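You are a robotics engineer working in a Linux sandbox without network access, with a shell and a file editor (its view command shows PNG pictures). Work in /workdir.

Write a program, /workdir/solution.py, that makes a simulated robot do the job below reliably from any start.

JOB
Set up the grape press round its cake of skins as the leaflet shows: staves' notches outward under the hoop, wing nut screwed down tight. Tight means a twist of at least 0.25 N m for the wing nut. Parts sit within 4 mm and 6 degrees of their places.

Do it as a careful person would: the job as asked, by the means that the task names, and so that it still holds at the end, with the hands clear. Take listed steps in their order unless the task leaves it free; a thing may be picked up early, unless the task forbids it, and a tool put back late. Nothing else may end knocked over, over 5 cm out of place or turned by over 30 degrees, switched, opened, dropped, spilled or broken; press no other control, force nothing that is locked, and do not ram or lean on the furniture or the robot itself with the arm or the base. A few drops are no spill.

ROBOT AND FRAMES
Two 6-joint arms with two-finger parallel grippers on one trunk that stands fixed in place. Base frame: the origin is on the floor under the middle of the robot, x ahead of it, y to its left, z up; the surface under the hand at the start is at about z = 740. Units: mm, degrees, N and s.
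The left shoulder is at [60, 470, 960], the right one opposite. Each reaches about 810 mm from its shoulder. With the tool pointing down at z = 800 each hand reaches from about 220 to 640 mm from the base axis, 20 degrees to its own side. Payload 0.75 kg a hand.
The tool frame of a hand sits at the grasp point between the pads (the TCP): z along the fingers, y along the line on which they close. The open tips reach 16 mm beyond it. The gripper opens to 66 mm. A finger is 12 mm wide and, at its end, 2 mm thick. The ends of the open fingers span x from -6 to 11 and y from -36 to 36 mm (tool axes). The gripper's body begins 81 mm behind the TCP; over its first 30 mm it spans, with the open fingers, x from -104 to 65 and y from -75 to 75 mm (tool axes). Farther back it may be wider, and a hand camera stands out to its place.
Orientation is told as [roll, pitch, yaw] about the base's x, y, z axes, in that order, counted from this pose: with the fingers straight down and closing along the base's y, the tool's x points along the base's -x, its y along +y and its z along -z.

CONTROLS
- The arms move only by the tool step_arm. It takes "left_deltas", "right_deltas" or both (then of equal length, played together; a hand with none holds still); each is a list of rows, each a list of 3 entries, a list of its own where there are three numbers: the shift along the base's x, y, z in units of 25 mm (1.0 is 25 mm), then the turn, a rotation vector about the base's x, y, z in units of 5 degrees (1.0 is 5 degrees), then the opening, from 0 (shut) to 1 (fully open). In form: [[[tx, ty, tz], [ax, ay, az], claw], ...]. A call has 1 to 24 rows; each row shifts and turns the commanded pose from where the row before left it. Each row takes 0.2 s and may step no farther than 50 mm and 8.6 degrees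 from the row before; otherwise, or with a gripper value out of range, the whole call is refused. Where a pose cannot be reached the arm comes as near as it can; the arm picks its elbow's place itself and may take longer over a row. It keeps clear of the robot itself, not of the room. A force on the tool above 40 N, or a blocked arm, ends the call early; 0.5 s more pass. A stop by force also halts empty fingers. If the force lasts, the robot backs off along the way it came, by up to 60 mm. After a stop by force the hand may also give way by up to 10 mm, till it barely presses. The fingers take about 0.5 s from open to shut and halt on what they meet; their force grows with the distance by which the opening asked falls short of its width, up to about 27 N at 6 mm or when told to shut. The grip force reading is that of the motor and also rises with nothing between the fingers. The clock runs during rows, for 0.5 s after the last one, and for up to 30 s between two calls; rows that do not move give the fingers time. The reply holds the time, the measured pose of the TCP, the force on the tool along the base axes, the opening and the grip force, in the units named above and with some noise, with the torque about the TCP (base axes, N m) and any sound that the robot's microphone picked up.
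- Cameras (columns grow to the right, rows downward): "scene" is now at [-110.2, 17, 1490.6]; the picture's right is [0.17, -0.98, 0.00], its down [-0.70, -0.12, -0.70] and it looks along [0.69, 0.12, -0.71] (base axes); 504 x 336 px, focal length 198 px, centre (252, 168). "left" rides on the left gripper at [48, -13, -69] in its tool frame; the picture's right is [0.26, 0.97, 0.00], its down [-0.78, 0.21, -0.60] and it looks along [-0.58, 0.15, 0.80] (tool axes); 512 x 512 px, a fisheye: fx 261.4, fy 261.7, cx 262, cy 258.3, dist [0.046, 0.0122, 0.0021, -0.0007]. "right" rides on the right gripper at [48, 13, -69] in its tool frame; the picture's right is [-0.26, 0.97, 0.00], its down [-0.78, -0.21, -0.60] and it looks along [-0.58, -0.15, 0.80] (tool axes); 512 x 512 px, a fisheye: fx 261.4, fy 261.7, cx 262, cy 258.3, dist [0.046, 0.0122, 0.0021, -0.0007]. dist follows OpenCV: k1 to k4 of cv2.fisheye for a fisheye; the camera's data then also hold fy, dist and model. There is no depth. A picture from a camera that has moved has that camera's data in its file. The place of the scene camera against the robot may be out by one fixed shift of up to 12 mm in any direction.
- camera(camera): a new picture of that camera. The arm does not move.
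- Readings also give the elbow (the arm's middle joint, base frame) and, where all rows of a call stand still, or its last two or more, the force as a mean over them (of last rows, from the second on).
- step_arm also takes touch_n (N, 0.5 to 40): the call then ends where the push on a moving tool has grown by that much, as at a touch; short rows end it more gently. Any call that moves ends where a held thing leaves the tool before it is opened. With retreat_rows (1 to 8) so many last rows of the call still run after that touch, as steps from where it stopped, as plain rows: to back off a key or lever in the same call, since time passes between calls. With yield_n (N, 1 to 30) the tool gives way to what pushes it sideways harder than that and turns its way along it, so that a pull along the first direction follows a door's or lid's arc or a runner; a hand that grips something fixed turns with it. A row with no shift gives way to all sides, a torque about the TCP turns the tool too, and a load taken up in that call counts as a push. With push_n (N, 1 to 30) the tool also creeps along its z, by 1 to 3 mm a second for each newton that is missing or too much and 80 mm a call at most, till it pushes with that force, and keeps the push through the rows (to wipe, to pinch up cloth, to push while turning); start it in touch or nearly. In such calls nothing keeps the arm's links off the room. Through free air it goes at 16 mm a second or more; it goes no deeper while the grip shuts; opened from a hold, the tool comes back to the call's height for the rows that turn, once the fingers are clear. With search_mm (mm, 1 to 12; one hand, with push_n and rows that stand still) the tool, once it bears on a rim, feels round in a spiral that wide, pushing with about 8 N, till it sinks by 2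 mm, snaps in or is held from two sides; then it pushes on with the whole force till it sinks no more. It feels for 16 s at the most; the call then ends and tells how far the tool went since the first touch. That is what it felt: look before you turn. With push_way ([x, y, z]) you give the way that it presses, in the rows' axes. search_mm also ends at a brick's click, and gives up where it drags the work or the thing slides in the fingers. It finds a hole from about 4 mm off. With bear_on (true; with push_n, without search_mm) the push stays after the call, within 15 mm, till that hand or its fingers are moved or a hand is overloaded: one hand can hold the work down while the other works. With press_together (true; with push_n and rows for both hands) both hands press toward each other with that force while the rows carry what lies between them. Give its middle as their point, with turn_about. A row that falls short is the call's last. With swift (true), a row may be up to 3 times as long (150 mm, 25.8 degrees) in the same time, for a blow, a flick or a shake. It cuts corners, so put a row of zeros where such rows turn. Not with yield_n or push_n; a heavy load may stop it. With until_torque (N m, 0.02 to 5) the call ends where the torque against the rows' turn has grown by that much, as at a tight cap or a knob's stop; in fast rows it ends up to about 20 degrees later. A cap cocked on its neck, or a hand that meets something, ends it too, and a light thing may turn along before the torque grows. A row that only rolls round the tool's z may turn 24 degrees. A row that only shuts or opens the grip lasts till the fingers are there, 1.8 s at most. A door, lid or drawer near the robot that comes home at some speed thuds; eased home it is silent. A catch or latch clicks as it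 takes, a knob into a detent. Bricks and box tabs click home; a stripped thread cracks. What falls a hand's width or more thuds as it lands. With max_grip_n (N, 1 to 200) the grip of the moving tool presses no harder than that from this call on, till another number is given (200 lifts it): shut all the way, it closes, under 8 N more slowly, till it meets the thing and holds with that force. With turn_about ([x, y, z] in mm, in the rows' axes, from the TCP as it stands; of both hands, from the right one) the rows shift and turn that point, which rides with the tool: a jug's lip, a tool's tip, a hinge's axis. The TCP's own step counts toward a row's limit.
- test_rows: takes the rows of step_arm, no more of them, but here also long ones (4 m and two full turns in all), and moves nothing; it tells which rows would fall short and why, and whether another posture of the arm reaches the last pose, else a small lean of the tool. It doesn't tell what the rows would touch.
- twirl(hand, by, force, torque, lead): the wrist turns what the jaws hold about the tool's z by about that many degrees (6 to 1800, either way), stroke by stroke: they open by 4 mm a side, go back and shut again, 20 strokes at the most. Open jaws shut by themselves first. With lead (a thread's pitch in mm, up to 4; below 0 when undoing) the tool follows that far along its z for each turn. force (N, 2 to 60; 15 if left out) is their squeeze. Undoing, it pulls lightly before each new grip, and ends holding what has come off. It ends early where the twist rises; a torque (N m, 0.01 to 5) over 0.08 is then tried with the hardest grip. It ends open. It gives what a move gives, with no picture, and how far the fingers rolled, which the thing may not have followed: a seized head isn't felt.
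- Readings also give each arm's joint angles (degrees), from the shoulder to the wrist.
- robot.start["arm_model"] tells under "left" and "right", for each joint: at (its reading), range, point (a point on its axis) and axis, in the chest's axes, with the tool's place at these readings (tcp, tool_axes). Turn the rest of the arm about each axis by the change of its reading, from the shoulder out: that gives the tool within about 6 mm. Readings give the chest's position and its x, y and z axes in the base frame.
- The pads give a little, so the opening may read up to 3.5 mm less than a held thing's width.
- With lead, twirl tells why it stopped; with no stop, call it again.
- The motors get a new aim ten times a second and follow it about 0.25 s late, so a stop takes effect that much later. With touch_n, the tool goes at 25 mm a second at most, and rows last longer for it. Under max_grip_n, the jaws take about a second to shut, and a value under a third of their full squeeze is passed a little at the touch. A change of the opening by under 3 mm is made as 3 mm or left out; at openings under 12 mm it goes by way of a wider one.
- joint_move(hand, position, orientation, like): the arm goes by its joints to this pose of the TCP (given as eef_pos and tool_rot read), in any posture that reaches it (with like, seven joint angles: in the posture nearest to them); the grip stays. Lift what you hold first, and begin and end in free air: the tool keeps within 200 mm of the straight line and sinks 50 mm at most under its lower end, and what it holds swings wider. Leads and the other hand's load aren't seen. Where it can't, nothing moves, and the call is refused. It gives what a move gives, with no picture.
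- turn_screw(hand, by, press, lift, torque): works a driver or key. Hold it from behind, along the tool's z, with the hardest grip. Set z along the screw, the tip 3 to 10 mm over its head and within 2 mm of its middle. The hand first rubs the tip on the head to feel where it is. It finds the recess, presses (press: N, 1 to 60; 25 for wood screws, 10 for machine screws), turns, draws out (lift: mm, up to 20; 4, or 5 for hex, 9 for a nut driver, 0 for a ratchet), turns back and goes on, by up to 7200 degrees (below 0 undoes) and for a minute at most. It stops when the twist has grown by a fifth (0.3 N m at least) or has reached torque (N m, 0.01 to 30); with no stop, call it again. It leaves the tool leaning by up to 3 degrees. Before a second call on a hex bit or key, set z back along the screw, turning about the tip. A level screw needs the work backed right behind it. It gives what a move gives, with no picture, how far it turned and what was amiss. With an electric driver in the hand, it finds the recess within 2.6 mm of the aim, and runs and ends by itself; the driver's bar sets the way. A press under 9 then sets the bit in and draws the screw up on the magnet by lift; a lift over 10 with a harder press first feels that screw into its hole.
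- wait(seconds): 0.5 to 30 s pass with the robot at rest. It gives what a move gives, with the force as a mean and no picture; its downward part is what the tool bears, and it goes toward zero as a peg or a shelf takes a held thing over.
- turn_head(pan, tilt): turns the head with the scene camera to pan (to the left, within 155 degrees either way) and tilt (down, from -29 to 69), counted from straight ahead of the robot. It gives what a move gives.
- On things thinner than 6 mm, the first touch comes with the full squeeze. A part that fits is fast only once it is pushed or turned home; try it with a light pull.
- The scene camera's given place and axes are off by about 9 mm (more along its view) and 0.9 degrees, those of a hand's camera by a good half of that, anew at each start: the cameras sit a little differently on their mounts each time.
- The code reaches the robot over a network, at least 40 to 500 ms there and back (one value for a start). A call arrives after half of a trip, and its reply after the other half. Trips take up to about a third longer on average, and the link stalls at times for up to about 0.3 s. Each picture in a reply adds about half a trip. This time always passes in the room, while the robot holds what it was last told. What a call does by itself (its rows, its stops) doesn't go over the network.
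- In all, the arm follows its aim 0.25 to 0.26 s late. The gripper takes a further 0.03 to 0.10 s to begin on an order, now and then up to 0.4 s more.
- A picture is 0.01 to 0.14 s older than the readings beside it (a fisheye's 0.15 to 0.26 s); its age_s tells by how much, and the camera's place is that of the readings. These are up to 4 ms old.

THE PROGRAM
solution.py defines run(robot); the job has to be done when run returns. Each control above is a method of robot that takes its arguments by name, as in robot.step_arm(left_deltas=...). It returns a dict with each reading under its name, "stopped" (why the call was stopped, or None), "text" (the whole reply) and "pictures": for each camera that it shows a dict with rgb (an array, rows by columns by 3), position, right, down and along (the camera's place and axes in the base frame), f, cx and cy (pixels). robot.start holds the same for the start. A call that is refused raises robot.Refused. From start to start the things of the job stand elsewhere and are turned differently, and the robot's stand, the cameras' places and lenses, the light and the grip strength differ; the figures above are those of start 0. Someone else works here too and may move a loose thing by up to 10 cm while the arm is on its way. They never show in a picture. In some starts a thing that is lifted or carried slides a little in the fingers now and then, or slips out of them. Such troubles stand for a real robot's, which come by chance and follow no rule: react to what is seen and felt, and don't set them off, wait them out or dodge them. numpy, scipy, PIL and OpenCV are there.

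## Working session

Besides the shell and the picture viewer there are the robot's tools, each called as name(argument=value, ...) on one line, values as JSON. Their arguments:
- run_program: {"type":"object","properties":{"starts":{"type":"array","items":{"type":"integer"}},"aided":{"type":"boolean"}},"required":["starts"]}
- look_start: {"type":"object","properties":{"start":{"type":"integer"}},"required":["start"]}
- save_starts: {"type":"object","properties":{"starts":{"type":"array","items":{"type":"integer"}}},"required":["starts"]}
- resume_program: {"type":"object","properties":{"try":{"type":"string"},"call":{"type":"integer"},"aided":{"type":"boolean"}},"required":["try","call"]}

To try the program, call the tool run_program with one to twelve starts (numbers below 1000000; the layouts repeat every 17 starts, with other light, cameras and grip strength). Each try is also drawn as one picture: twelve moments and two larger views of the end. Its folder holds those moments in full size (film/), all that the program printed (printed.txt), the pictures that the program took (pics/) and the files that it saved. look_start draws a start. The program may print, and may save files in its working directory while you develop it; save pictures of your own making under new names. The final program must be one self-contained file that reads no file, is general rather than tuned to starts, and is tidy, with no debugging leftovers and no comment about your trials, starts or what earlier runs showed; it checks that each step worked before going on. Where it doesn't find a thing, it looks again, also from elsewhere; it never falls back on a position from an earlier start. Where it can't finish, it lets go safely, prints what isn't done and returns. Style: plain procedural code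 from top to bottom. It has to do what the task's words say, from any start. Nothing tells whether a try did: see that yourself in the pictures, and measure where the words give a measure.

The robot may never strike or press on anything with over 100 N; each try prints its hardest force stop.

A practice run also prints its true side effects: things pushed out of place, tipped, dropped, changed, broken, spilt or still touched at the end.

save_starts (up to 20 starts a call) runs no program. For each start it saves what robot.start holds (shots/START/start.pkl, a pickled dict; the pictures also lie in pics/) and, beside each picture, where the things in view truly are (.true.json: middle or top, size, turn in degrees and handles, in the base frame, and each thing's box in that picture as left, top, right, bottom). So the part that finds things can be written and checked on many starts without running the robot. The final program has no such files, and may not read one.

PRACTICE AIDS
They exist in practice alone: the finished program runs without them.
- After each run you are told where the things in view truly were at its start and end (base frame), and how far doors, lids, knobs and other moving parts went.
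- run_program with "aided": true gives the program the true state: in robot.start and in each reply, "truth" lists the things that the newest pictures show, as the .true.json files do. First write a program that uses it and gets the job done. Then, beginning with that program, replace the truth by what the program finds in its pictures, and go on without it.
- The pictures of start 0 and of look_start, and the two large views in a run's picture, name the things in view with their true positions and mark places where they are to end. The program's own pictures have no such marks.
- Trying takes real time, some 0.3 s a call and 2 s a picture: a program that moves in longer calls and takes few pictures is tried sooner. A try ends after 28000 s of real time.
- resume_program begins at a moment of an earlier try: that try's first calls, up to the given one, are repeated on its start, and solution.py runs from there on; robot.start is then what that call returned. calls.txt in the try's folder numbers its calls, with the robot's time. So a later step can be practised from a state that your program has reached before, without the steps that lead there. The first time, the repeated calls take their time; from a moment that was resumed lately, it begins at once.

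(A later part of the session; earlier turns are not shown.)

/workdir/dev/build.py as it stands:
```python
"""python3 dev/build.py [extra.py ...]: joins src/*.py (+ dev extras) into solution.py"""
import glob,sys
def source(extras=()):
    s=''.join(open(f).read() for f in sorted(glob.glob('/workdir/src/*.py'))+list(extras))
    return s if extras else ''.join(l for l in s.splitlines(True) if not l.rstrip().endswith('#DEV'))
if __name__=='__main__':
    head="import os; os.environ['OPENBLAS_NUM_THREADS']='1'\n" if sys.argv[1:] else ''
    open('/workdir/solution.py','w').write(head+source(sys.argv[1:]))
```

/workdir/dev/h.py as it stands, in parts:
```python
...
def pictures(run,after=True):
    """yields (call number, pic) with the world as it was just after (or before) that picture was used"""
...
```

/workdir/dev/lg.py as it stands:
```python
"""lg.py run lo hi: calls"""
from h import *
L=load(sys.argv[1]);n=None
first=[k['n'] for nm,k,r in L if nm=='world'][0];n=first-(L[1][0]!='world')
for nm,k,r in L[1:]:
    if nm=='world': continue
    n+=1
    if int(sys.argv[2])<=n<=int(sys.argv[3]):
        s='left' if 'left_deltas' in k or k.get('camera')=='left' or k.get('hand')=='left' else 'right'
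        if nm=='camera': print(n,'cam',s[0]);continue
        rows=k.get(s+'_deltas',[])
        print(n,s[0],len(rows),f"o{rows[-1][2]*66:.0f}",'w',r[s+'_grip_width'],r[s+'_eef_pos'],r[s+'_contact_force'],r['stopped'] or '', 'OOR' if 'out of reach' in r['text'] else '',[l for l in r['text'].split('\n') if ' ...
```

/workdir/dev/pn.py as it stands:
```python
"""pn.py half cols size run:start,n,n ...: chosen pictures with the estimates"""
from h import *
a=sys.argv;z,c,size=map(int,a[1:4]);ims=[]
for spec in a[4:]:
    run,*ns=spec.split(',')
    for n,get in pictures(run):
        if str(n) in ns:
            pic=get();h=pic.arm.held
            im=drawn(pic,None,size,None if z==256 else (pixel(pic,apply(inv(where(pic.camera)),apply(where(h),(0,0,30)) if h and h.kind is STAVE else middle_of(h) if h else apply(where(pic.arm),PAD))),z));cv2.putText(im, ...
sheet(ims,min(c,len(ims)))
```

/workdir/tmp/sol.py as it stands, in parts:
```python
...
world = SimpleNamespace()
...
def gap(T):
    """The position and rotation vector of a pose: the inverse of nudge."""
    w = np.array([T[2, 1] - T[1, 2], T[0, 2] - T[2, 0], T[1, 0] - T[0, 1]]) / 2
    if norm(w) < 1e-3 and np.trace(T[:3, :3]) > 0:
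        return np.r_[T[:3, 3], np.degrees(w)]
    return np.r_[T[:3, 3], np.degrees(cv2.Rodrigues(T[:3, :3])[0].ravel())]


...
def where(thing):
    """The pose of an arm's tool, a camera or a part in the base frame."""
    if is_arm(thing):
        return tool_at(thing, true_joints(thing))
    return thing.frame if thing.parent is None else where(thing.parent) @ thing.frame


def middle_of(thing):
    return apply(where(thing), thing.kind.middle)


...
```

run_program(starts=[51,52,53,57,59,60,61,62,63,64,66,67], aided=true)

```text
start 51: the program ran to its end; ended at 2670 s after 1483 calls; force stops 0; side effects: none; picture: runs/034_start51/film.png
truly, at the start (base frame, mm): press base middle [419.0, 3.0, 840.0], turned -100.0 degrees; oak stave middle [609.0, 217.0, 791.0], turned -164.0 degrees; oak stave middle [596.0, 80.0, 791.0], turned -170.0 degrees; oak stave middle [419.0, 432.0, 791.0], turned -111.0 degrees; oak stave middle [359.0, 499.0, 791.0], turned -89.0 degrees; oak stave middle [639.0, -93.0, 791.0], turned 100.0 degrees; oak stave middle [609.0, 300.0, 791.0], turned 114.0 degrees; oak stave middle [512.0, 182.0, 791.0], turned 172.0 degrees; oak stave middle [559.0, 171.0, 791.0], turned -30.0 degrees; iron hoop middle [336.0, -242.0, 749.0], turned 84.0 degrees; half board middle [566.0, -164.0, 760.0], turned -99.0 degrees; dark block middle [526.0, -312.0, 752.0], turned -29.0 degrees; half board middle [635.0, -330.0, 760.0], turned -1.0 degrees; dark block middle [469.0, -478.0, 752.0], turned 54.0 degrees; pressure plate middle [368.0, -409.0, 750.0], turned -166.0 degrees; wing nut middle [516.0, 256.0, 757.0], turned -6.0 degrees
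truly, at the end (base frame, mm): press base middle [498.0, 1.0, 840.0], turned -100.0 degrees; oak stave middle [488.0, -59.0, 817.0], turned -100.0 degrees; oak stave middle [438.0, 11.0, 817.0], turned 170.0 degrees; oak stave middle [533.0, -49.0, 817.0], turned -55.0 degrees; oak stave middle [463.0, 51.0, 817.0], turned 125.0 degrees; oak stave middle [448.0, -34.0, 817.0], turned -145.0 degrees; oak stave middle [508.0, 61.0, 817.0], turned 80.0 degrees; iron hoop middle [499.0, 1.0, 855.0], turned -100.0 degrees; half board middle [503.0, 30.0, 860.0], turned 80.0 degrees; dark block middle [477.0, 4.0, 888.0], turned 77.0 degrees; half board middle [494.0, -25.0, 860.0], turned -99.0 degrees; dark block middle [520.0, -1.0, 888.0], turned 80.0 degrees; pressure plate middle [498.0, 1.0, 910.0], turned 155.0 degrees; wing nut middle [498.0, 1.0, 937.0], turned -64.0 degrees; stave holder middle [383.0, 288.0, 749.0], turned -90.0 degrees
The press is set up.
[1483 2670s] base [498.   1.] -100.0 est[-0.5 -5.7] 61/0 61/0 61/0 61/0 61/0 61/0 61/0 61/0 hoop(1.0,0.2,115,0,0) board(-0.1,29.4,120,0,0) block(-21.2,-0.7,148,-3,0) board(0.6,-26.3,120,1,0) block(22.0,1.9,148,0,0) plate(0.0,0.0,170,-15,0) nut(0.0,0.0,197,36,0)
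[1483 2670s] real 3271 cpu 349

start 52: the program ran to its end; ended at 2040 s after 962 calls; force stops 0; side effects: none; picture: runs/034_start52/film.png
truly, at the start (base frame, mm): press base middle [451.0, -44.0, 840.0], turned -88.0 degrees; oak stave middle [339.0, 393.0, 791.0], turned 7.0 degrees; oak stave middle [614.0, -9.0, 791.0], turned 152.0 degrees; oak stave middle [309.0, 28.0, 791.0], turned -65.0 degrees; oak stave middle [620.0, 179.0, 791.0], turned 109.0 degrees; oak stave middle [565.0, 423.0, 791.0], turned 65.0 degrees; oak stave middle [630.0, 345.0, 791.0], turned 169.0 degrees; oak stave middle [311.0, 215.0, 791.0], turned 173.0 degrees; oak stave middle [596.0, 137.0, 791.0], turned 111.0 degrees; iron hoop middle [359.0, -289.0, 749.0], turned -88.0 degrees; half board middle [632.0, -275.0, 760.0], turned -70.0 degrees; dark block middle [540.0, -399.0, 752.0], turned -35.0 degrees; half board middle [665.0, -403.0, 760.0], turned 58.0 degrees; dark block middle [419.0, -475.0, 752.0], turned 173.0 degrees; pressure plate middle [459.0, -569.0, 750.0], turned 38.0 degrees; wing nut middle [624.0, 254.0, 757.0], turned -125.0 degrees
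truly, at the end (base frame, mm): press base middle [451.0, -44.0, 840.0], turned -88.0 degrees; oak stave middle [406.0, -2.0, 817.0], turned 136.0 degrees; oak stave middle [449.0, 17.0, 817.0], turned 92.0 degrees; oak stave middle [409.0, -88.0, 817.0], turned -133.0 degrees; oak stave middle [453.0, -105.0, 817.0], turned -88.0 degrees; oak stave middle [390.0, -45.0, 817.0], turned -178.0 degrees; iron hoop middle [452.0, -43.0, 855.0], turned 92.0 degrees; half board middle [453.0, -69.0, 860.0], turned -87.0 degrees; dark block middle [475.0, -43.0, 888.0], turned 92.0 degrees; half board middle [451.0, -15.0, 860.0], turned 92.0 degrees; dark block middle [430.0, -45.0, 888.0], turned -87.0 degrees; pressure plate middle [452.0, -44.0, 910.0], turned 37.0 degrees; wing nut middle [451.0, -44.0, 937.0], turned -151.0 degrees; stave holder middle [433.0, 238.0, 749.0], turned -90.0 degrees
The press is set up.
[962 2040s] base [451. -44.] -88.0 est[2.3 5. ] 61/0 61/0 60/0 62/0 61/0 61/0 61/0 61/0 hoop(1.0,1.0,115,0,0) board(1.1,-25.1,120,1,0) block(24.0,0.2,148,0,0) board(1.0,29.0,120,0,0) block(-21.0,-0.3,148,1,0) plate(1.0,-0.0,170,35,0) nut(0.0,0.0,197,27,0)
[962 2040s] real 2475 cpu 274

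start 53: the program ran to its end; ended at 2276 s after 1085 calls; force stops 0; side effects: none; picture: runs/034_start53/film.png
truly, at the start (base frame, mm): press base middle [367.0, -8.0, 840.0], turned -94.0 degrees; oak stave middle [545.0, 164.0, 791.0], turned -133.0 degrees; oak stave middle [364.0, 379.0, 791.0], turned 102.0 degrees; oak stave middle [529.0, 265.0, 791.0], turned -96.0 degrees; oak stave middle [452.0, 421.0, 791.0], turned 55.0 degrees; oak stave middle [223.0, -50.0, 791.0], turned 30.0 degrees; oak stave middle [425.0, 127.0, 791.0], turned 91.0 degrees; oak stave middle [456.0, 266.0, 791.0], turned -121.0 degrees; oak stave middle [445.0, 198.0, 791.0], turned 122.0 degrees; iron hoop middle [272.0, -273.0, 749.0], turned -86.0 degrees; half board middle [431.0, -173.0, 760.0], turned -83.0 degrees; dark block middle [536.0, -280.0, 752.0], turned -68.0 degrees; half board middle [451.0, -391.0, 760.0], turned 1.0 degrees; dark block middle [305.0, -527.0, 752.0], turned -48.0 degrees; pressure plate middle [559.0, -530.0, 750.0], turned 104.0 degrees; wing nut middle [538.0, -134.0, 757.0], turned -96.0 degrees
truly, at the end (base frame, mm): press base middle [368.0, -8.0, 840.0], turned -94.0 degrees; oak stave middle [363.0, -69.0, 817.0], turned -94.0 degrees; oak stave middle [307.0, -4.0, 817.0], turned 176.0 degrees; oak stave middle [328.0, 38.0, 817.0], turned 131.0 degrees; oak stave middle [372.0, 52.0, 817.0], turned 86.0 degrees; oak stave middle [428.0, -13.0, 817.0], turned -4.0 degrees; oak stave middle [322.0, -47.0, 817.0], turned -139.0 degrees; oak stave middle [407.0, -55.0, 817.0], turned -49.0 degrees; iron hoop middle [367.0, -9.0, 855.0], turned 87.0 degrees; half board middle [366.0, -34.0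, 860.0], turned -93.0 degrees; dark block middle [388.0, -10.0, 888.0], turned 85.0 degrees; half board middle [371.0, 21.0, 860.0], turned 85.0 degrees; dark block middle [346.0, -5.0, 888.0], turned -95.0 degrees; pressure plate middle [368.0, -9.0, 910.0], turned 117.0 degrees; wing nut middle [368.0, -8.0, 937.0], turned -159.0 degrees; stave holder middle [305.0, 261.0, 749.0], turned -92.0 degrees
The press is set up.
[1085 2276s] base [368.  -8.] -94.0 est[ 0.2 -1.4] 61/0 61/0 61/0 60/0 60/0 60/0 60/2 61/0 hoop(-0.9,-1.1,115,1,0) board(-0.2,-26.1,120,1,0) block(20.1,-0.6,148,-1,0) board(1.0,29.1,120,-1,0) block(-22.2,1.5,148,-1,0) plate(0.1,-1.0,170,31,0) nut(0.0,0.0,197,25,0)
[1085 2276s] real 2627 cpu 273

start 57: the program ran to its end; ended at 2010 s after 994 calls; force stops 0; side effects: none; picture: runs/034_start57/film.png
truly, at the start (base frame, mm): press base middle [474.0, -84.0, 840.0], turned -92.0 degrees; oak stave middle [543.0, 133.0, 791.0], turned -8.0 degrees; oak stave middle [585.0, 94.0, 791.0], turned 31.0 degrees; oak stave middle [648.0, 112.0, 791.0], turned 65.0 degrees; oak stave middle [535.0, 263.0, 791.0], turned -160.0 degrees; oak stave middle [364.0, 361.0, 791.0], turned -176.0 degrees; oak stave middle [335.0, -104.0, 791.0], turned 146.0 degrees; oak stave middle [644.0, -39.0, 791.0], turned 52.0 degrees; oak stave middle [582.0, 339.0, 791.0], turned -10.0 degrees; iron hoop middle [380.0, -343.0, 749.0], turned -87.0 degrees; half board middle [594.0, -246.0, 760.0], turned -74.0 degrees; dark block middle [635.0, -395.0, 752.0], turned -62.0 degrees; half board middle [527.0, -359.0, 760.0], turned 70.0 degrees; dark block middle [721.0, -521.0, 752.0], turned 103.0 degrees; pressure plate middle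 [397.0, -578.0, 750.0], turned 134.0 degrees; wing nut middle [623.0, -111.0, 757.0], turned -115.0 degrees
truly, at the end (base frame, mm): press base middle [474.0, -84.0, 840.0], turned -92.0 degrees; oak stave middle [433.0, -39.0, 817.0], turned 133.0 degrees; oak stave middle [429.0, -126.0, 817.0], turned -138.0 degrees; oak stave middle [413.0, -81.0, 817.0], turned 178.0 degrees; oak stave middle [471.0, -145.0, 817.0], turned -92.0 degrees; oak stave middle [476.0, -23.0, 817.0], turned 88.0 degrees; iron hoop middle [473.0, -84.0, 855.0], turned 89.0 degrees; half board middle [472.0, -111.0, 860.0], turned -92.0 degrees; dark block middle [496.0, -85.0, 888.0], turned 88.0 degrees; half board middle [474.0, -57.0, 860.0], turned 87.0 degrees; dark block middle [452.0, -83.0, 888.0], turned -94.0 degrees; pressure plate middle [474.0, -83.0, 910.0], turned 111.0 degrees; wing nut middle [474.0, -84.0, 937.0], turned -155.0 degrees
The press is set up.
[994 2010s] base [474. -84.] -92.0 est[-2.5  3.3] 61/0 62/0 61/0 61/0 60/0 61/0 61/0 61/0 hoop(-1.0,-0.0,115,1,0) board(-1.1,-27.1,120,0,0) block(22.0,-0.2,148,0,0) board(-0.9,27.0,120,-1,0) block(-22.0,0.2,148,-2,0) plate(-0.0,1.0,170,23,0) nut(0.0,0.0,197,27,0)
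[994 2010s] real 2592 cpu 345

start 59: the program ran to its end; ended at 1548 s after 826 calls; force stops 0; side effects: press block is still touched; picture: runs/034_start59/film.png
truly, at the start (base frame, mm): press base middle [415.0, -8.0, 840.0], turned -2.0 degrees; oak stave middle [493.0, 144.0, 791.0], turned 164.0 degrees; oak stave middle [610.0, 355.0, 791.0], turned 127.0 degrees; oak stave middle [474.0, 359.0, 791.0], turned 117.0 degrees; oak stave middle [591.0, 256.0, 791.0], turned -44.0 degrees; oak stave middle [594.0, -4.0, 791.0], turned -8.0 degrees; oak stave middle [383.0, 149.0, 791.0], turned 178.0 degrees; oak stave middle [596.0, 85.0, 791.0], turned -123.0 degrees; oak stave middle [445.0, 157.0, 791.0], turned -71.0 degrees; iron hoop middle [332.0, -238.0, 749.0], turned 90.0 degrees; half board middle [567.0, -100.0, 760.0], turned 175.0 degrees; dark block middle [612.0, -352.0, 752.0], turned 116.0 degrees; half board middle [512.0, -300.0, 760.0], turned -11.0 degrees; dark block middle [486.0, -445.0, 752.0], turned -9.0 degrees; pressure plate middle [311.0, -405.0, 750.0], turned -7.0 degrees; wing nut middle [559.0, 187.0, 757.0], turned 102.0 degrees
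truly, at the end (base frame, mm): press base middle [419.0, 7.0, 840.0], turned 1.0 degrees; oak stave middle [420.0, -55.0, 817.0], turned -89.0 degrees; oak stave middle [462.0, 51.0, 817.0], turned 46.0 degrees; oak stave middle [481.0, 8.0, 817.0], turned 1.0 degrees; oak stave middle [376.0, 49.0, 817.0], turned 136.0 degrees; oak stave middle [359.0, 6.0, 817.0], turned -179.0 degrees; oak stave middle [419.0, 68.0, 817.0], turned 91.0 degrees; oak stave middle [377.0, -37.0, 817.0], turned -134.0 degrees; oak stave middle [464.0, -36.0, 817.0], turned -44.0 degrees; iron hoop middle [421.0, 5.0, 855.0], turned -89.0 degrees; half board middle [430.0, -21.0, 860.0], turned -75.0 degrees; dark block middle [422.0, 67.0, 883.0], turned -73.0 degrees; half board middle [418.0, 35.0, 860.0], turned 97.0 degrees; dark block middle [272.0, -444.0, 1116.0], turned 0.0 degrees; pressure plate middle [311.0, -405.0, 750.0], turned -7.0 degrees; wing nut middle [559.0, 187.0, 757.0], turned 102.0 degrees
Not done: the blocks, the plate, starting the nut, tightening the nut, keeping the blocks even
[826 1548s] base [419.   7.] 1.0 est[ 2.5 -3.8] 62/1 62/0 62/1 60/1 60/0 61/1 61/0 62/2 hoop(2.0,-2.0,115,0,0) board(10.5,-28.2,120,14,0) block(4.0,59.9,143,16,12) board(-0.5,28.0,120,6,0)
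[826 1548s] real 2410 cpu 479

start 60: the program ran to its end; ended at 2700 s after 1115 calls; force stops 0; side effects: none; picture: runs/034_start60/film.png
truly, at the start (base frame, mm): press base middle [535.0, 10.0, 840.0], turned -90.0 degrees; oak stave middle [381.0, -36.0, 791.0], turned 15.0 degrees; oak stave middle [474.0, 492.0, 791.0], turned 49.0 degrees; oak stave middle [445.0, 314.0, 796.0], turned -90.0 degrees; oak stave middle [621.0, 434.0, 791.0], turned 83.0 degrees; oak stave middle [675.0, 30.0, 791.0], turned 97.0 degrees; oak stave middle [391.0, 79.0, 791.0], turned 176.0 degrees; oak stave middle [358.0, 150.0, 791.0], turned -166.0 degrees; oak stave middle [511.0, 438.0, 791.0], turned 0.0 degrees; iron hoop middle [419.0, -254.0, 749.0], turned -83.0 degrees; half board middle [595.0, -170.0, 760.0], turned 86.0 degrees; dark block middle [685.0, -262.0, 752.0], turned 134.0 degrees; half board middle [568.0, -305.0, 760.0], turned 90.0 degrees; dark block middle [654.0, -421.0, 752.0], turned 37.0 degrees; pressure plate middle [401.0, -412.0, 750.0], turned 20.0 degrees; wing nut middle [623.0, 272.0, 757.0], turned -58.0 degrees
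truly, at the end (base frame, mm): press base middle [512.0, -12.0, 840.0], turned -90.0 degrees; oak stave middle [511.0, 49.0, 817.0], turned 90.0 degrees; oak stave middle [469.0, 31.0, 817.0], turned 135.0 degrees; oak stave middle [451.0, -13.0, 817.0], turned -180.0 degrees; oak stave middle [512.0, -73.0, 817.0], turned -90.0 degrees; oak stave middle [469.0, -56.0, 817.0], turned -135.0 degrees; iron hoop middle [512.0, -12.0, 855.0], turned -90.0 degrees; half board middle [512.0, -39.0, 860.0], turned -89.0 degrees; dark block middle [491.0, -12.0, 888.0], turned -91.0 degrees; half board middle [511.0, 17.0, 860.0], turned 91.0 degrees; dark block middle [535.0, -13.0, 888.0], turned 91.0 degrees; pressure plate middle [511.0, -12.0, 910.0], turned 140.0 degrees; wing nut middle [512.0, -12.0, 937.0], turned -55.0 degrees; stave holder middle [482.0, 288.0, 749.0], turned -90.0 degrees
The press is set up.
[1115 2700s] base [512. -12.] -90.0 est[-3.1  3.8] 61/0 61/0 61/0 61/0 61/0 61/0 61/0 62/0 hoop(0.0,0.0,115,0,0) board(0.0,-27.0,120,1,0) block(-21.0,0.0,148,-1,0) board(-1.0,29.0,120,1,0) block(23.0,-1.0,148,1,0) plate(-1.0,0.0,170,-40,0) nut(0.0,0.0,197,35,0)
[1115 2700s] real 2931 cpu 319

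start 61: the program ran to its end; ended at 2545 s after 1167 calls; force stops 0; side effects: none; picture: runs/034_start61/film.png
truly, at the start (base frame, mm): press base middle [483.0, 46.0, 840.0], turned -170.0 degrees; oak stave middle [242.0, 374.0, 746.0], turned 4.0 degrees; oak stave middle [315.0, 32.0, 791.0], turned -85.0 degrees; oak stave middle [440.0, 460.0, 791.0], turned 95.0 degrees; oak stave middle [323.0, 434.0, 791.0], turned -77.0 degrees; oak stave middle [513.0, 400.0, 791.0], turned -155.0 degrees; oak stave middle [655.0, 226.0, 791.0], turned -158.0 degrees; oak stave middle [525.0, 194.0, 791.0], turned -69.0 degrees; oak stave middle [490.0, 245.0, 791.0], turned 154.0 degrees; iron hoop middle [312.0, -224.0, 749.0], turned -94.0 degrees; half board middle [513.0, -165.0, 760.0], turned 1.0 degrees; dark block middle [535.0, -481.0, 752.0], turned -7.0 degrees; half board middle [506.0, -320.0, 760.0], turned 86.0 degrees; dark block middle [302.0, -371.0, 752.0], turned -21.0 degrees; pressure plate middle [311.0, -478.0, 750.0], turned 179.0 degrees; wing nut middle [543.0, 267.0, 757.0], turned 74.0 degrees
truly, at the end (base frame, mm): press base middle [482.0, 44.0, 840.0], turned -170.0 degrees; oak stave middle [422.0, 34.0, 817.0], turned -171.0 degrees; oak stave middle [532.0, 9.0, 817.0], turned -36.0 degrees; oak stave middle [472.0, 104.0, 817.0], turned 100.0 degrees; oak stave middle [432.0, 79.0, 817.0], turned 145.0 degrees; oak stave middle [447.0, -6.0, 817.0], turned -125.0 degrees; oak stave middle [492.0, -16.0, 817.0], turned -81.0 degrees; oak stave middle [517.0, 93.0, 817.0], turned 55.0 degrees; iron hoop middle [481.0, 44.0, 855.0], turned 99.0 degrees; half board middle [486.0, 16.0, 860.0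], turned -80.0 degrees; dark block middle [461.0, 39.0, 888.0], turned -80.0 degrees; half board middle [477.0, 70.0, 860.0], turned 99.0 degrees; dark block middle [502.0, 48.0, 888.0], turned -80.0 degrees; pressure plate middle [482.0, 44.0, 910.0], turned -178.0 degrees; wing nut middle [482.0, 44.0, 937.0], turned 115.0 degrees; stave holder middle [383.0, 288.0, 749.0], turned -90.0 degrees
The press is set up.
[1167 2545s] base [482.  44.] -170.0 est[-1.1  0.7] 61/0 61/0 61/0 61/0 61/0 61/0 61/0 60/0 hoop(-1.0,0.2,115,-1,0) board(-0.9,-28.3,120,0,0) block(-21.5,-1.3,148,0,0) board(-0.4,26.5,120,-1,0) block(20.4,0.5,148,0,0) plate(0.0,0.0,170,-8,0) nut(0.0,0.0,197,15,0)
[1167 2545s] real 2991 cpu 338

start 62: the program ran to its end; ended at 2088 s after 1076 calls; force stops 0; side effects: none; picture: runs/034_start62/film.png
truly, at the start (base frame, mm): press base middle [435.0, -90.0, 840.0], turned -90.0 degrees; oak stave middle [414.0, 342.0, 791.0], turned 42.0 degrees; oak stave middle [247.0, 6.0, 791.0], turned -85.0 degrees; oak stave middle [269.0, -87.0, 791.0], turned 107.0 degrees; oak stave middle [254.0, 327.0, 791.0], turned -132.0 degrees; oak stave middle [583.0, 178.0, 791.0], turned -128.0 degrees; oak stave middle [514.0, 373.0, 791.0], turned 112.0 degrees; oak stave middle [292.0, -12.0, 791.0], turned 169.0 degrees; oak stave middle [579.0, -59.0, 791.0], turned 1.0 degrees; iron hoop middle [328.0, -322.0, 749.0], turned -85.0 degrees; half board middle [547.0, -271.0, 760.0], turned 79.0 degrees; dark block middle [462.0, -503.0, 752.0], turned -44.0 degrees; half board middle [533.0, -374.0, 760.0], turned -78.0 degrees; dark block middle [634.0, -515.0, 752.0], turned -128.0 degrees; pressure plate middle [342.0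, -540.0, 750.0], turned -52.0 degrees; wing nut middle [500.0, 84.0, 757.0], turned 81.0 degrees
truly, at the end (base frame, mm): press base middle [435.0, -90.0, 840.0], turned -90.0 degrees; oak stave middle [478.0, -132.0, 817.0], turned -45.0 degrees; oak stave middle [374.0, -89.0, 817.0], turned 180.0 degrees; oak stave middle [391.0, -133.0, 817.0], turned -135.0 degrees; oak stave middle [392.0, -46.0, 817.0], turned 135.0 degrees; oak stave middle [435.0, -29.0, 817.0], turned 90.0 degrees; oak stave middle [435.0, -150.0, 817.0], turned -90.0 degrees; iron hoop middle [434.0, -90.0, 855.0], turned 91.0 degrees; half board middle [433.0, -63.0, 860.0], turned 91.0 degrees; dark block middle [415.0, -90.0, 888.0], turned 91.0 degrees; half board middle [435.0, -117.0, 860.0], turned -90.0 degrees; dark block middle [456.0, -89.0, 888.0], turned -91.0 degrees; pressure plate middle [435.0, -89.0, 910.0], turned -101.0 degrees; wing nut middle [435.0, -90.0, 937.0], turned 110.0 degrees; stave holder middle [383.0, 188.0, 749.0], turned -90.0 degrees
The press is set up.
[1076 2088s] base [435. -90.] -90.0 est[ 0.1 -3.7] 61/0 60/0 61/0 61/0 62/0 62/0 61/0 60/0 hoop(-1.0,0.0,115,1,0) board(-2.0,27.0,120,1,0) block(-20.0,0.0,148,1,180) board(0.0,-27.0,120,0,0) block(21.0,1.0,148,-1,0) plate(0.0,1.0,170,-11,0) nut(0.0,0.0,197,20,0)
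[1076 2088s] real 2425 cpu 232

start 63: the program ran to its end; ended at 2434 s after 1118 calls; force stops 0; side effects: none; picture: runs/034_start63/film.png
truly, at the start (base frame, mm): press base middle [461.0, -22.0, 840.0], turned -98.0 degrees; oak stave middle [311.0, 18.0, 791.0], turned -76.0 degrees; oak stave middle [645.0, 313.0, 791.0], turned -72.0 degrees; oak stave middle [577.0, 336.0, 791.0], turned 58.0 degrees; oak stave middle [397.0, 381.0, 791.0], turned 104.0 degrees; oak stave middle [623.0, 63.0, 791.0], turned -160.0 degrees; oak stave middle [303.0, 270.0, 791.0], turned -11.0 degrees; oak stave middle [587.0, 119.0, 791.0], turned 100.0 degrees; oak stave middle [456.0, 371.0, 791.0], turned 135.0 degrees; iron hoop middle [362.0, -254.0, 749.0], turned -100.0 degrees; half board middle [548.0, -197.0, 760.0], turned -75.0 degrees; dark block middle [724.0, -363.0, 752.0], turned -113.0 degrees; half board middle [527.0, -336.0, 760.0], turned 29.0 degrees; dark block middle [635.0, -537.0, 752.0], turned 86.0 degrees; pressure plate middle [381.0, -441.0, 750.0], turned 18.0 degrees; wing nut middle [571.0, 237.0, 757.0], turned 73.0 degrees
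truly, at the end (base frame, mm): press base middle [459.0, -16.0, 840.0], turned -96.0 degrees; oak stave middle [452.0, -77.0, 817.0], turned -96.0 degrees; oak stave middle [411.0, -54.0, 817.0], turned -142.0 degrees; oak stave middle [399.0, -10.0, 817.0], turned 174.0 degrees; oak stave middle [506.0, 22.0, 817.0], turned 39.0 degrees; oak stave middle [421.0, 32.0, 817.0], turned 129.0 degrees; oak stave middle [465.0, 45.0, 817.0], turned 84.0 degrees; iron hoop middle [457.0, -16.0, 855.0], turned 84.0 degrees; half board middle [455.0, -43.0, 860.0], turned -97.0 degrees; dark block middle [439.0, -14.0, 888.0], turned -97.0 degrees; half board middle [462.0, 9.0, 860.0], turned 83.0 degrees; dark block middle [481.0, -19.0, 888.0], turned -98.0 degrees; pressure plate middle [458.0, -17.0, 910.0], turned -6.0 degrees; wing nut middle [459.0, -16.0, 937.0], turned 124.0 degrees; stave holder middle [432.0, 238.0, 749.0], turned -90.0 degrees
The press is set up.
[1118 2434s] base [459. -16.] -96.0 est[ 4.2 -0.3] 60/0 61/0 61/0 60/0 60/1 60/0 61/0 61/0 hoop(-2.0,-0.2,115,0,0) board(-1.2,-27.3,120,-1,0) block(-20.1,-0.1,148,-1,0) board(0.4,25.2,120,-1,0) block(22.2,-0.7,148,-2,0) plate(-0.9,-1.1,170,0,0) nut(0.0,0.0,197,40,0)
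[1118 2434s] real 2832 cpu 386

start 64: the program ran to its end; ended at 2002 s after 1027 calls; force stops 0; side effects: none; picture: runs/034_start64/film.png
truly, at the start (base frame, mm): press base middle [474.0, -107.0, 840.0], turned -1.0 degrees; oak stave middle [461.0, 38.0, 791.0], turned -23.0 degrees; oak stave middle [334.0, -86.0, 791.0], turned 89.0 degrees; oak stave middle [602.0, 261.0, 791.0], turned -139.0 degrees; oak stave middle [522.0, 261.0, 791.0], turned -127.0 degrees; oak stave middle [540.0, 307.0, 791.0], turned -116.0 degrees; oak stave middle [410.0, 44.0, 791.0], turned 20.0 degrees; oak stave middle [508.0, 184.0, 791.0], turned 117.0 degrees; oak stave middle [332.0, 26.0, 791.0], turned -112.0 degrees; iron hoop middle [351.0, -335.0, 749.0], turned -85.0 degrees; half board middle [506.0, -262.0, 760.0], turned -85.0 degrees; dark block middle [629.0, -372.0, 752.0], turned -105.0 degrees; half board middle [513.0, -385.0, 760.0], turned -75.0 degrees; dark block middle [620.0, -525.0, 752.0], turned -58.0 degrees; pressure plate middle [425.0, -526.0, 750.0], turned 26.0 degrees; wing nut middle [567.0, 48.0, 757.0], turned 73.0 degrees
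truly, at the end (base frame, mm): press base middle [474.0, -107.0, 840.0], turned -1.0 degrees; oak stave middle [430.0, -149.0, 817.0], turned -136.0 degrees; oak stave middle [413.0, -106.0, 817.0], turned 179.0 degrees; oak stave middle [431.0, -63.0, 817.0], turned 134.0 degrees; oak stave middle [473.0, -168.0, 817.0], turned -91.0 degrees; oak stave middle [475.0, -46.0, 817.0], turned 89.0 degrees; iron hoop middle [474.0, -107.0, 855.0], turned 89.0 degrees; half board middle [474.0, -79.0, 860.0], turned 90.0 degrees; dark block middle [453.0, -107.0, 888.0], turned -90.0 degrees; half board middle [473.0, -134.0, 860.0], turned -90.0 degrees; dark block middle [495.0, -108.0, 888.0], turned 92.0 degrees; pressure plate middle [474.0, -106.0, 910.0], turned -11.0 degrees; wing nut middle [474.0, -107.0, 937.0], turned 87.0 degrees
The press is set up.
[1027 2002s] base [ 474. -107.] -1.0 est[-2.8  1.5] 60/0 61/0 61/0 61/0 62/0 61/0 61/0 61/0 hoop(0.0,0.0,115,0,0) board(-0.5,28.0,120,1,0) block(-21.0,-0.4,148,1,0) board(-0.5,-27.0,120,1,0) block(21.0,-0.6,148,3,0) plate(-0.0,1.0,170,-10,0) nut(0.0,0.0,197,-2,0)
[1027 2002s] real 2411 cpu 239

start 66: the program ran to its end; ended at 2094 s after 895 calls; force stops 0; side effects: none; picture: runs/034_start66/film.png
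truly, at the start (base frame, mm): press base middle [421.0, -38.0, 840.0], turned -90.0 degrees; oak stave middle [330.0, 113.0, 791.0], turned 177.0 degrees; oak stave middle [434.0, 331.0, 791.0], turned 5.0 degrees; oak stave middle [276.0, -41.0, 791.0], turned -157.0 degrees; oak stave middle [438.0, 132.0, 791.0], turned 15.0 degrees; oak stave middle [415.0, 442.0, 791.0], turned -171.0 degrees; oak stave middle [281.0, 65.0, 791.0], turned -89.0 degrees; oak stave middle [273.0, 418.0, 791.0], turned 101.0 degrees; oak stave middle [562.0, 223.0, 791.0], turned 125.0 degrees; iron hoop middle [284.0, -264.0, 749.0], turned -102.0 degrees; half board middle [445.0, -201.0, 760.0], turned -100.0 degrees; dark block middle [514.0, -444.0, 752.0], turned 83.0 degrees; half board middle [450.0, -302.0, 760.0], turned -93.0 degrees; dark block middle [432.0, -430.0, 752.0], turned -54.0 degrees; pressure plate middle [305.0, -503.0, 750.0], turned -166.0 degrees; wing nut middle [543.0, 313.0, 757.0], turned -152.0 degrees
truly, at the end (base frame, mm): press base middle [421.0, -38.0, 840.0], turned -90.0 degrees; oak stave middle [377.0, 6.0, 817.0], turned 135.0 degrees; oak stave middle [377.0, -81.0, 817.0], turned -135.0 degrees; oak stave middle [463.0, -81.0, 817.0], turned -46.0 degrees; oak stave middle [421.0, 24.0, 817.0], turned 90.0 degrees; oak stave middle [421.0, -99.0, 817.0], turned -91.0 degrees; oak stave middle [360.0, -38.0, 817.0], turned 180.0 degrees; iron hoop middle [420.0, -37.0, 855.0], turned 89.0 degrees; half board middle [420.0, -8.0, 860.0], turned 90.0 degrees; dark block middle [399.0, -38.0, 888.0], turned 90.0 degrees; half board middle [420.0, -64.0, 860.0], turned -90.0 degrees; dark block middle [443.0, -38.0, 888.0],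 turned 90.0 degrees; pressure plate middle [421.0, -38.0, 910.0], turned 147.0 degrees; wing nut middle [421.0, -38.0, 937.0], turned 100.0 degrees; stave holder middle [333.0, 238.0, 749.0], turned -90.0 degrees
The press is set up.
[895 2094s] base [421. -38.] -90.0 est[-0.1  4.6] 62/0 62/0 60/0 61/0 62/1 61/0 61/0 60/0 hoop(-1.0,1.0,115,-1,0) board(-1.0,30.0,120,0,0) block(-22.0,0.0,148,0,0) board(-1.0,-26.0,120,0,0) block(22.0,0.0,148,0,0) plate(0.0,0.0,170,-33,0) nut(0.0,0.0,197,10,0)
[895 2094s] real 2405 cpu 217

start 67: the program ran to its end; ended at 617 s after 294 calls; force stops 0; side effects: none; picture: runs/034_start67/film.png
truly, at the start (base frame, mm): press base middle [420.0, 103.0, 840.0], turned -90.0 degrees; oak stave middle [613.0, 323.0, 791.0], turned -174.0 degrees; oak stave middle [390.0, 260.0, 791.0], turned -148.0 degrees; oak stave middle [311.0, 547.0, 791.0], turned -28.0 degrees; oak stave middle [274.0, 233.0, 791.0], turned 9.0 degrees; oak stave middle [487.0, 270.0, 791.0], turned 71.0 degrees; oak stave middle [629.0, 271.0, 791.0], turned -92.0 degrees; oak stave middle [593.0, 195.0, 791.0], turned 72.0 degrees; oak stave middle [335.0, 234.0, 791.0], turned 96.0 degrees; iron hoop middle [379.0, -134.0, 749.0], turned -86.0 degrees; half board middle [604.0, -53.0, 760.0], turned 180.0 degrees; dark block middle [589.0, -242.0, 752.0], turned -19.0 degrees; half board middle [621.0, -389.0, 760.0], turned -127.0 degrees; dark block middle [384.0, -358.0, 752.0], turned -69.0 degrees; pressure plate middle [293.0, -300.0, 750.0], turned -100.0 degrees; wing nut middle [499.0, 338.0, 757.0], turned 96.0 degrees
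truly, at the end (base frame, mm): press base middle [420.0, 103.0, 840.0], turned -90.0 degrees; oak stave middle [420.0, 42.0, 817.0], turned -90.0 degrees; oak stave middle [378.0, 146.0, 817.0], turned 135.0 degrees; oak stave middle [359.0, 103.0, 817.0], turned 180.0 degrees; oak stave middle [463.0, 59.0, 817.0], turned -45.0 degrees; oak stave middle [421.0, 164.0, 817.0], turned 90.0 degrees; oak stave middle [377.0, 60.0, 817.0], turned -135.0 degrees; oak stave middle [464.0, 146.0, 817.0], turned 45.0 degrees; oak stave middle [481.0, 102.0, 817.0], turned 0.0 degrees; iron hoop middle [379.0, -134.0, 749.0], turned -86.0 degrees; half board middle [604.0, -53.0, 760.0], turned 180.0 degrees; dark block middle [589.0, -242.0, 752.0], turned -19.0 degrees; half board middle [621.0, -389.0, 760.0], turned -127.0 degrees; dark block middle [384.0, -358.0, 752.0], turned -69.0 degrees; pressure plate middle [293.0, -300.0, 750.0], turned -100.0 degrees; wing nut middle [499.0, 338.0, 757.0], turned 96.0 degrees
AttributeError: 'types.SimpleNamespace' object has no attribute 'seat'
[294 616s] base [420. 103.] -90.0 est[ 2.6 -3.8] 61/0 60/0 61/0 62/0 61/0 61/0 62/0 61/0
[294 616s] real 966 cpu 122
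```

```bash
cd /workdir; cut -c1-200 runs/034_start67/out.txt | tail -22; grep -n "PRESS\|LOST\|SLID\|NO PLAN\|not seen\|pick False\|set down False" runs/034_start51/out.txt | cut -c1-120
```

```text
[239 509s]   pick True 5.9 [-0.7  0.5 -0.2  0.4  0.2 -0. ]
[250 532s]   entry 1 1 [-1.2 -4.9 12. ] [-0.5  0.1  8.5] [0.3 1.8 6.2] [ 3.  -5.2 -2.1] felt 3.0 True [-0.4  0.2  2.9]
[253 536s]   seated? [-0.3  1.1  0.1  0.3 -0.1 -0.3] ('true-base', array([-43., -43.,  77.]), -135.0, 0, 'est', array([-43.2, -42.9,  77.1]))
[253 536s] checkpoint stave7
[253 536s] stave left 7 lean 20.0 turn 0 cost 3.4  [316.5 546.7 790.9]
[271 560s]   pick True 5.9 [-1.2  0.7 -0.8  0.7 -0.  -0.1]
[282 588s]   entry 1 1 [-2.1 -4.7 11.9] [-1.1  1.2 10. ] [-0.3  2.7  8. ] [ 3.4 -3.4 -2.1] felt 2.7 True [-0.4  5.5  3.1]
[285 592s]   seated? [-0.4  1.4  0.1  0.7  0.1 -0. ] ('true-base', array([-61.,   0.,  77.]), 180.0, 0, 'est', array([-60.9,   0.1,  77.1]))
[294 616s]   leans 1 [ 0.1  0.3  0.2  0.3 -0.1  0.5  0.2 -0.2] 0.2/0 0.0/0 -0.5/0 -0.0/0 -0.5/0 -0.0/0 0.9/0 0.0/0
Traceback (most recent call last):
  File "solution.py", line 2411, in run
    try: _run(robot)
         ~~~~^^^^^^^
  File "solution.py", line 2331, in run
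    while steps and steps[0][1]():
                    ~~~~~~~~~~~^^
  File "solution.py", line 2281, in fit_staves
    if all([is_seated(stave, stave.seat) for stave in survey_staves(world.arms)]):
                             ^^^^^^^^^^
AttributeError: 'types.SimpleNamespace' object has no attribute 'seat'
[294 616s] base [420. 103.] -90.0 est[ 2.6 -3.8] 61/0 60/0 61/0 62/0 61/0 61/0 62/0 61/0
[294 616s] real 966 cpu 122
1:[38 126s]   PRESS NOT SEEN
```

```bash
cd /workdir; sed -n '/checkpoint board0/,$p' runs/034_start59/out.txt | cut -c1-210 | head -90
```

```text
[591 1141s] checkpoint board0
[591 1141s] half board right 14 lean 30.0 turn 0 cost 6.0  [ 507.9 -305.1  759.1]
[608 1168s]   pick True 13.3 [-0.2 -0.   0.9  0.7  0.2 -0.2]
[617 1183s]   aligned [-2.1  0.8 35.3 -0.1  0.   0.4] [ 3.9  7.2 -1.6] [ 0.3 -0.   0.8  0.6 -0.2 -0.4]
[619 1186s]   lower 23 [-1.7  0.8 24.1] [-1.6  0.4 24.5 -0.3 -0.2  0.2] [-0.3  2.   0.8]
[621 1189s]   lower 11 [ 0.3  0.2 13.1] [ 0.3 -0.2 13.  -0.3 -0.6  0. ] [-2.5 -4.4  0.1]
[623 1193s]   lower -1 [-1.3  0.1  1.6] [-1.4 -0.7  1.3 -0.5 -0.1  0.2] [-1.8 -2.7  3.2]
[626 1196s]   seated? [-1.7  0.3  0.8 -0.5 -0.2 -0.1] ('true-base', array([ -1.,  26., 120.]), 88.0, 0, 'est', array([  0.6,  25.8, 119.7]))
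[626 1196s] checkpoint board1
[626 1196s] half board right 14 lean 40.0 turn 0 cost 12.3 stop [ 566.1 -105.6  758.9]
[641 1220s]   pick True 13.3 [ 1.  -0.1 -0.  -0.2  0.1 -0. ]
[650 1240s]   before release [ 0.6  0.  -0.4 -0.   0.1 -0.2] [-3.1 -2.6  0.2]
[653 1243s]   set down True [ 434.5 -347.2]
[653 1243s] half board right 14 lean 20.0 turn 0 cost 4.4  [ 453.9 -330.3  759. ]
[667 1265s]   pick True 13.3 [-1.2 -0.2  0.3 -0.4  0.5 -0.1]
[674 1279s]   aligned [-1.9  0.  36.7  0.6 -0.4 -0.3] [ 0.4 -0.4 -2.3] [-0.9 -0.2 -0.2 -0.5  0.3 -0.3]
[676 1282s]   lower 23 [-2.2  1.1 23.8] [-1.9  0.8 23.7  0.2  0.1 -0.6] [1.  0.6 2. ]
[678 1285s]   lower 11 [-0.3 -0.3 12.5] [-0.4  0.1 12.6  0.3  0.2 -0.4] [-0.4 -0.4  0.8]
[680 1288s]   lower -1 [-0.1 -0.   0.8] [0.  0.3 0.7 0.6 0.3 0.4] [-0.3  0.6  3.5]
[683 1292s]   seated? [ 0.1 -0.  -0.2  0.   0.4  0.4] ('true-base', array([ -2., -27., 120.]), -91.0, 0, 'est', array([ -1.5, -27.5, 118.7]))
[683 1292s] checkpoint block0
[683 1292s] block right 24 lean 30.0 turn 0 cost 3.4  [ 607.4 -359.5  751.8]
[700 1314s]   pick True 23.0 [ 0.3  0.5 -1.8 -0.5 -0.6 -0.6]
[706 1327s]   aligned [ 0.3  0.1 13.3 -0.1  0.3 -0.3] [0.7 1.8 0.4] [ 1.7  0.5 -3.4 -0.3  1.2 -0.1]
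[708 1330s]   lower -1 [-0.1 -0.   2. ] [-0.3  0.3  1.9 -0.3 -0.1 -0.1] [-0.2 -0.1  5.5]
[711 1334s]   seated? [ 2.5 -0.7  0.5 -0.6 -0.7 -0.9] ('true-base', array([ 22.,   2., 148.]), -92.0, 0, 'est', array([ 22.1,   1.5, 147.8]))
[711 1334s] checkpoint block1
[711 1334s] block right 24 lean 10.0 turn 0 cost 4.3  [ 478.8 -450.3  752.3]
[725 1354s]   pick True 23.0 [-0.5 -0.8 -0.1 -1.4 -0.2 -0.6]
[745 1380s]   aligned [15.6 -6.4  8.1  0.3 -0.1 -1.3] [-2.5 -8.6  8.2] [  6.2  -0.7   0.3   0.7 -29.1  -0.5]
[747 1384s]   lower -1 [11.9 -3.8  7.2] [14.6 -5.8  8.3  0.7  0.2 -1.1] [ -3.3 -12.8  19.3]
[772 1412s]   aligned [ 18.2 -11.2   7.5   0.1  -0.5  -0.2] [ 5.7 -6.4  3.2] [  6.6  -0.6  -1.1   0.7 -28.5  -0.7]
[774 1416s]   lower -1 [  9.5 -10.6   5.9] [ 16.8 -10.5   5.8   1.    1.5  -0.8] [  1.9 -10.4  15.6]
[798 1450s]   aligned [ 43.5 -22.6   5.4   0.9   1.6  -1.4] [ 3.9  7.8 -0.9] [  8.7  -0.5   0.7  -0.2 -40.6  -1. ]
[801 1459s]   lower -1 [ 43.7 -26.2  -9. ] [ 43.9 -28.4  -6.7  -1.1   4.9  -0.1] [3.2 5.9 2.9]
[818 1487s]   aligned [ 74.9 -39.6  -4.7  -0.5   1.1   0.5] [ -4.1 -10.4  -3.6] [ 11.6  -0.7   2.1  -2.9 -56.   -0.5]
[822 1502s]   lower -1 [ 77.  -42.1 -14.7] [ 74.2 -41.1  -9.5   0.1   5.6   0.4] [-0.8 -6.3 -3.3]
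[824 1510s] FAILED block
Not done: the blocks, the plate, starting the nut, tightening the nut, keeping the blocks even
[826 1548s] base [419.   7.] 1.0 est[ 2.5 -3.8] 62/1 62/0 62/1 60/1 60/0 61/1 61/0 62/2 hoop(2.0,-2.0,115,0,0) board(10.5,-28.2,120,14,0) block(4.0,59.9,143,16,12) board(-0.5,28.0,120,6,0)
[826 1548s] real 2410 cpu 479
```

```bash
cd /workdir/dev; python3 lg.py 034:59 725 748 | cut -c1-220; python3 pn.py 256 4 380 034:59,725,728,730,732,734,740,747,822 2>&1 | tail -3
```

```text
725 cam r
726 r 23 o0 w 23.0 [395.5, -23.9, 975.4] [-4.8, -5.4, -2.0]   
727 cam r
728 r 7 o0 w 23.0 [389.9, -28.5, 913.6] [1.3, 0.4, 0.9]   
729 r 2 o0 w 23.0 [388.5, -27.5, 912.7] [-3.4, -4.7, -0.6]   
730 r 2 o0 w 23.0 [389.1, -26.4, 915.0] [-4.3, -3.5, -2.2]   
731 cam r
732 r 9 o0 w 23.0 [383.5, -31.9, 909.9] [-2.0, -4.2, -0.4]   
733 r 3 o0 w 23.0 [383.3, -31.1, 910.1] [-1.4, -3.9, 0.8]   
734 r 3 o0 w 23.0 [383.1, -31.2, 909.6] [0.0, -2.1, 8.7]   
735 r 3 o0 w 23.0 [383.3, -31.4, 909.7] [-0.4, -1.0, 9.5]   
736 r 3 o0 w 23.0 [383.0, -32.7, 909.1] [1.4, -1.4, 11.0]   
737 cam r
738 r 3 o0 w 23.0 [383.5, -30.9, 909.5] [-3.4, -8.0, 6.9]   
739 r 3 o0 w 23.0 [383.8, -31.3, 909.6] [-2.2, -6.3, 9.0]   
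740 r 3 o0 w 23.0 [385.2, -30.1, 909.3] [-4.1, -8.7, 13.5]   
741 r 3 o0 w 23.0 [383.9, -33.9, 906.3] [-3.2, -10.1, 15.4]   
742 r 3 o0 w 23.0 [384.4, -32.2, 906.0] [-5.7, -11.0, 13.3]   
743 cam r
744 r 3 o0 w 23.0 [386.5, -29.4, 905.6] [-2.5, -8.6, 8.2]  OOR 
745 cam r
746 r 14 o0 w 23.0 [389.2, -26.4, 904.4] [-3.3, -12.8, 19.3]   
747 cam r
748 r 7 o0 w 23.0 [389.2, -27.2, 904.8] [0.3, -7.1, 14.1]   
```

View /workdir/tmp/a.png

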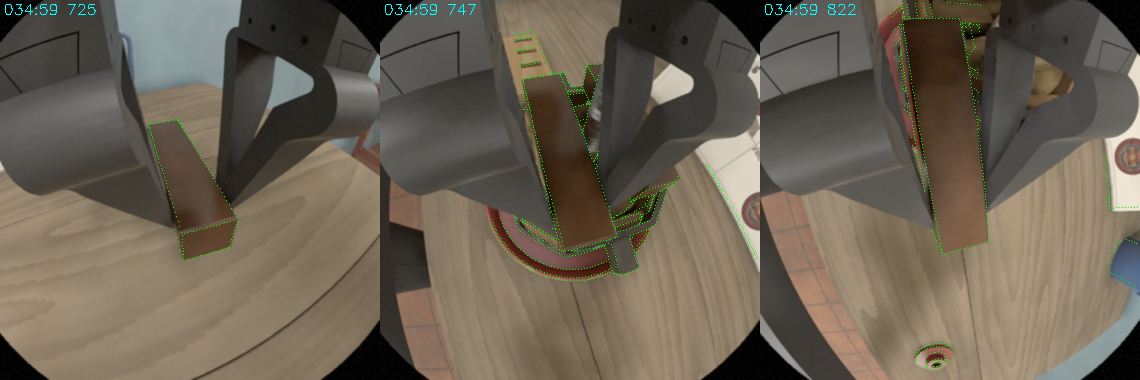

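```bash
cd /workdir/dev; cat > ../tmp/t3.py <<'EOF'
import sys; sys.path.insert(0,'/workdir/dev')
from h import *
for n,get in pictures('034:59'):
    if 724<n<748:
        pic=get();a=pic.arm;t=[x for x in world.robot.truth if 'block' in x['name']]
        print(n,gap(a.held.frame@a.grip.tool),'est mid',middle_of(a.held),'tilt',round(np.degrees(np.arccos(where(a.held)[2,2]))),[(x['centre'],x['yaw'],x['tilt']) for x in t],'lean',round(np.degrees(np.arccos(-where(a)[2,2]))),a.read)
print(a.grip.tool)
EOF
python3 ../tmp/t3.py; python3 pn.py 256 4 380 034:59,727,731,737,743
```

```text
725 [-0.5 -0.8 -0.1 -1.4 -0.2 -0.6] est mid [ 479.7 -453.1  800.2] tilt 2 [([437.0, -6.0, 888.0], -92.0, 0), ([489.0, -446.0, 800.0], -8.0, 1)] lean 11 [  6.1  17.  120.1  -6.3  28.2  18.6]
727 [-0.3 -0.6 -0.6 -0.7 -0.1 -0.9] est mid [397.   -7.3 961.4] tilt 1 [([437.0, -6.0, 888.0], -92.0, 0), ([398.0, -5.0, 961.0], 89.0, 0)] lean 11 [ 51.1  34.4  56.3   5.5  77.9 -38.1]
731 [  6.3  -0.8   1.7   0.4 -29.2  -0.8] est mid [391.8 -12.1 912.9] tilt 29 [([437.0, -6.0, 888.0], -92.0, 0), ([392.0, -10.0, 915.0], 88.0, 26)] lean 10 [ 52.1  34.3  68.    4.1  65.9 -37.5]
737 [  6.2  -0.8   0.8   0.6 -29.4  -0.6] est mid [384.9 -24.  898.7] tilt 0 [([437.0, -6.0, 888.0], -92.0, 0), ([385.0, -22.0, 900.0], 88.0, 3)] lean 19 [ 57.8  60.9  20.4 -12.4 111.7 -33.6]
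743 [  6.   -0.7   0.3   0.7 -28.8  -0.4] est mid [385.8 -24.5 895.4] tilt 1 [([438.0, -5.0, 888.0], -92.0, 0), ([386.0, -23.0, 896.0], 87.0, 3)] lean 20 [ 57.7  63.4  16.  -12.6 113.8 -33.4]
745 [  6.2  -0.7   0.3   0.7 -29.1  -0.5] est mid [387.6 -22.1 895.5] tilt 0 [([439.0, -2.0, 888.0], -91.0, 0), ([388.0, -20.0, 896.0], 88.0, 2)] lean 19 [ 57.6  64.4  13.9 -12.4 113.9 -34. ]
747 [  6.6  -0.7  -0.7   0.6 -28.2  -0.6] est mid [389.5 -19.8 895.7] tilt 1 [([442.0, 1.0, 888.0], -90.0, 0), ([391.0, -16.0, 896.0], 88.0, 2)] lean 18 [ 57.5  61.9  19.  -12.1 109.9 -34.1]
[[ 1.  -0.  -0.2 30.9]
 [-0.  -1.   0.   0. ]
 [-0.2  0.  -1.  27.9]
 [ 0.   0.   0.   1. ]]
```

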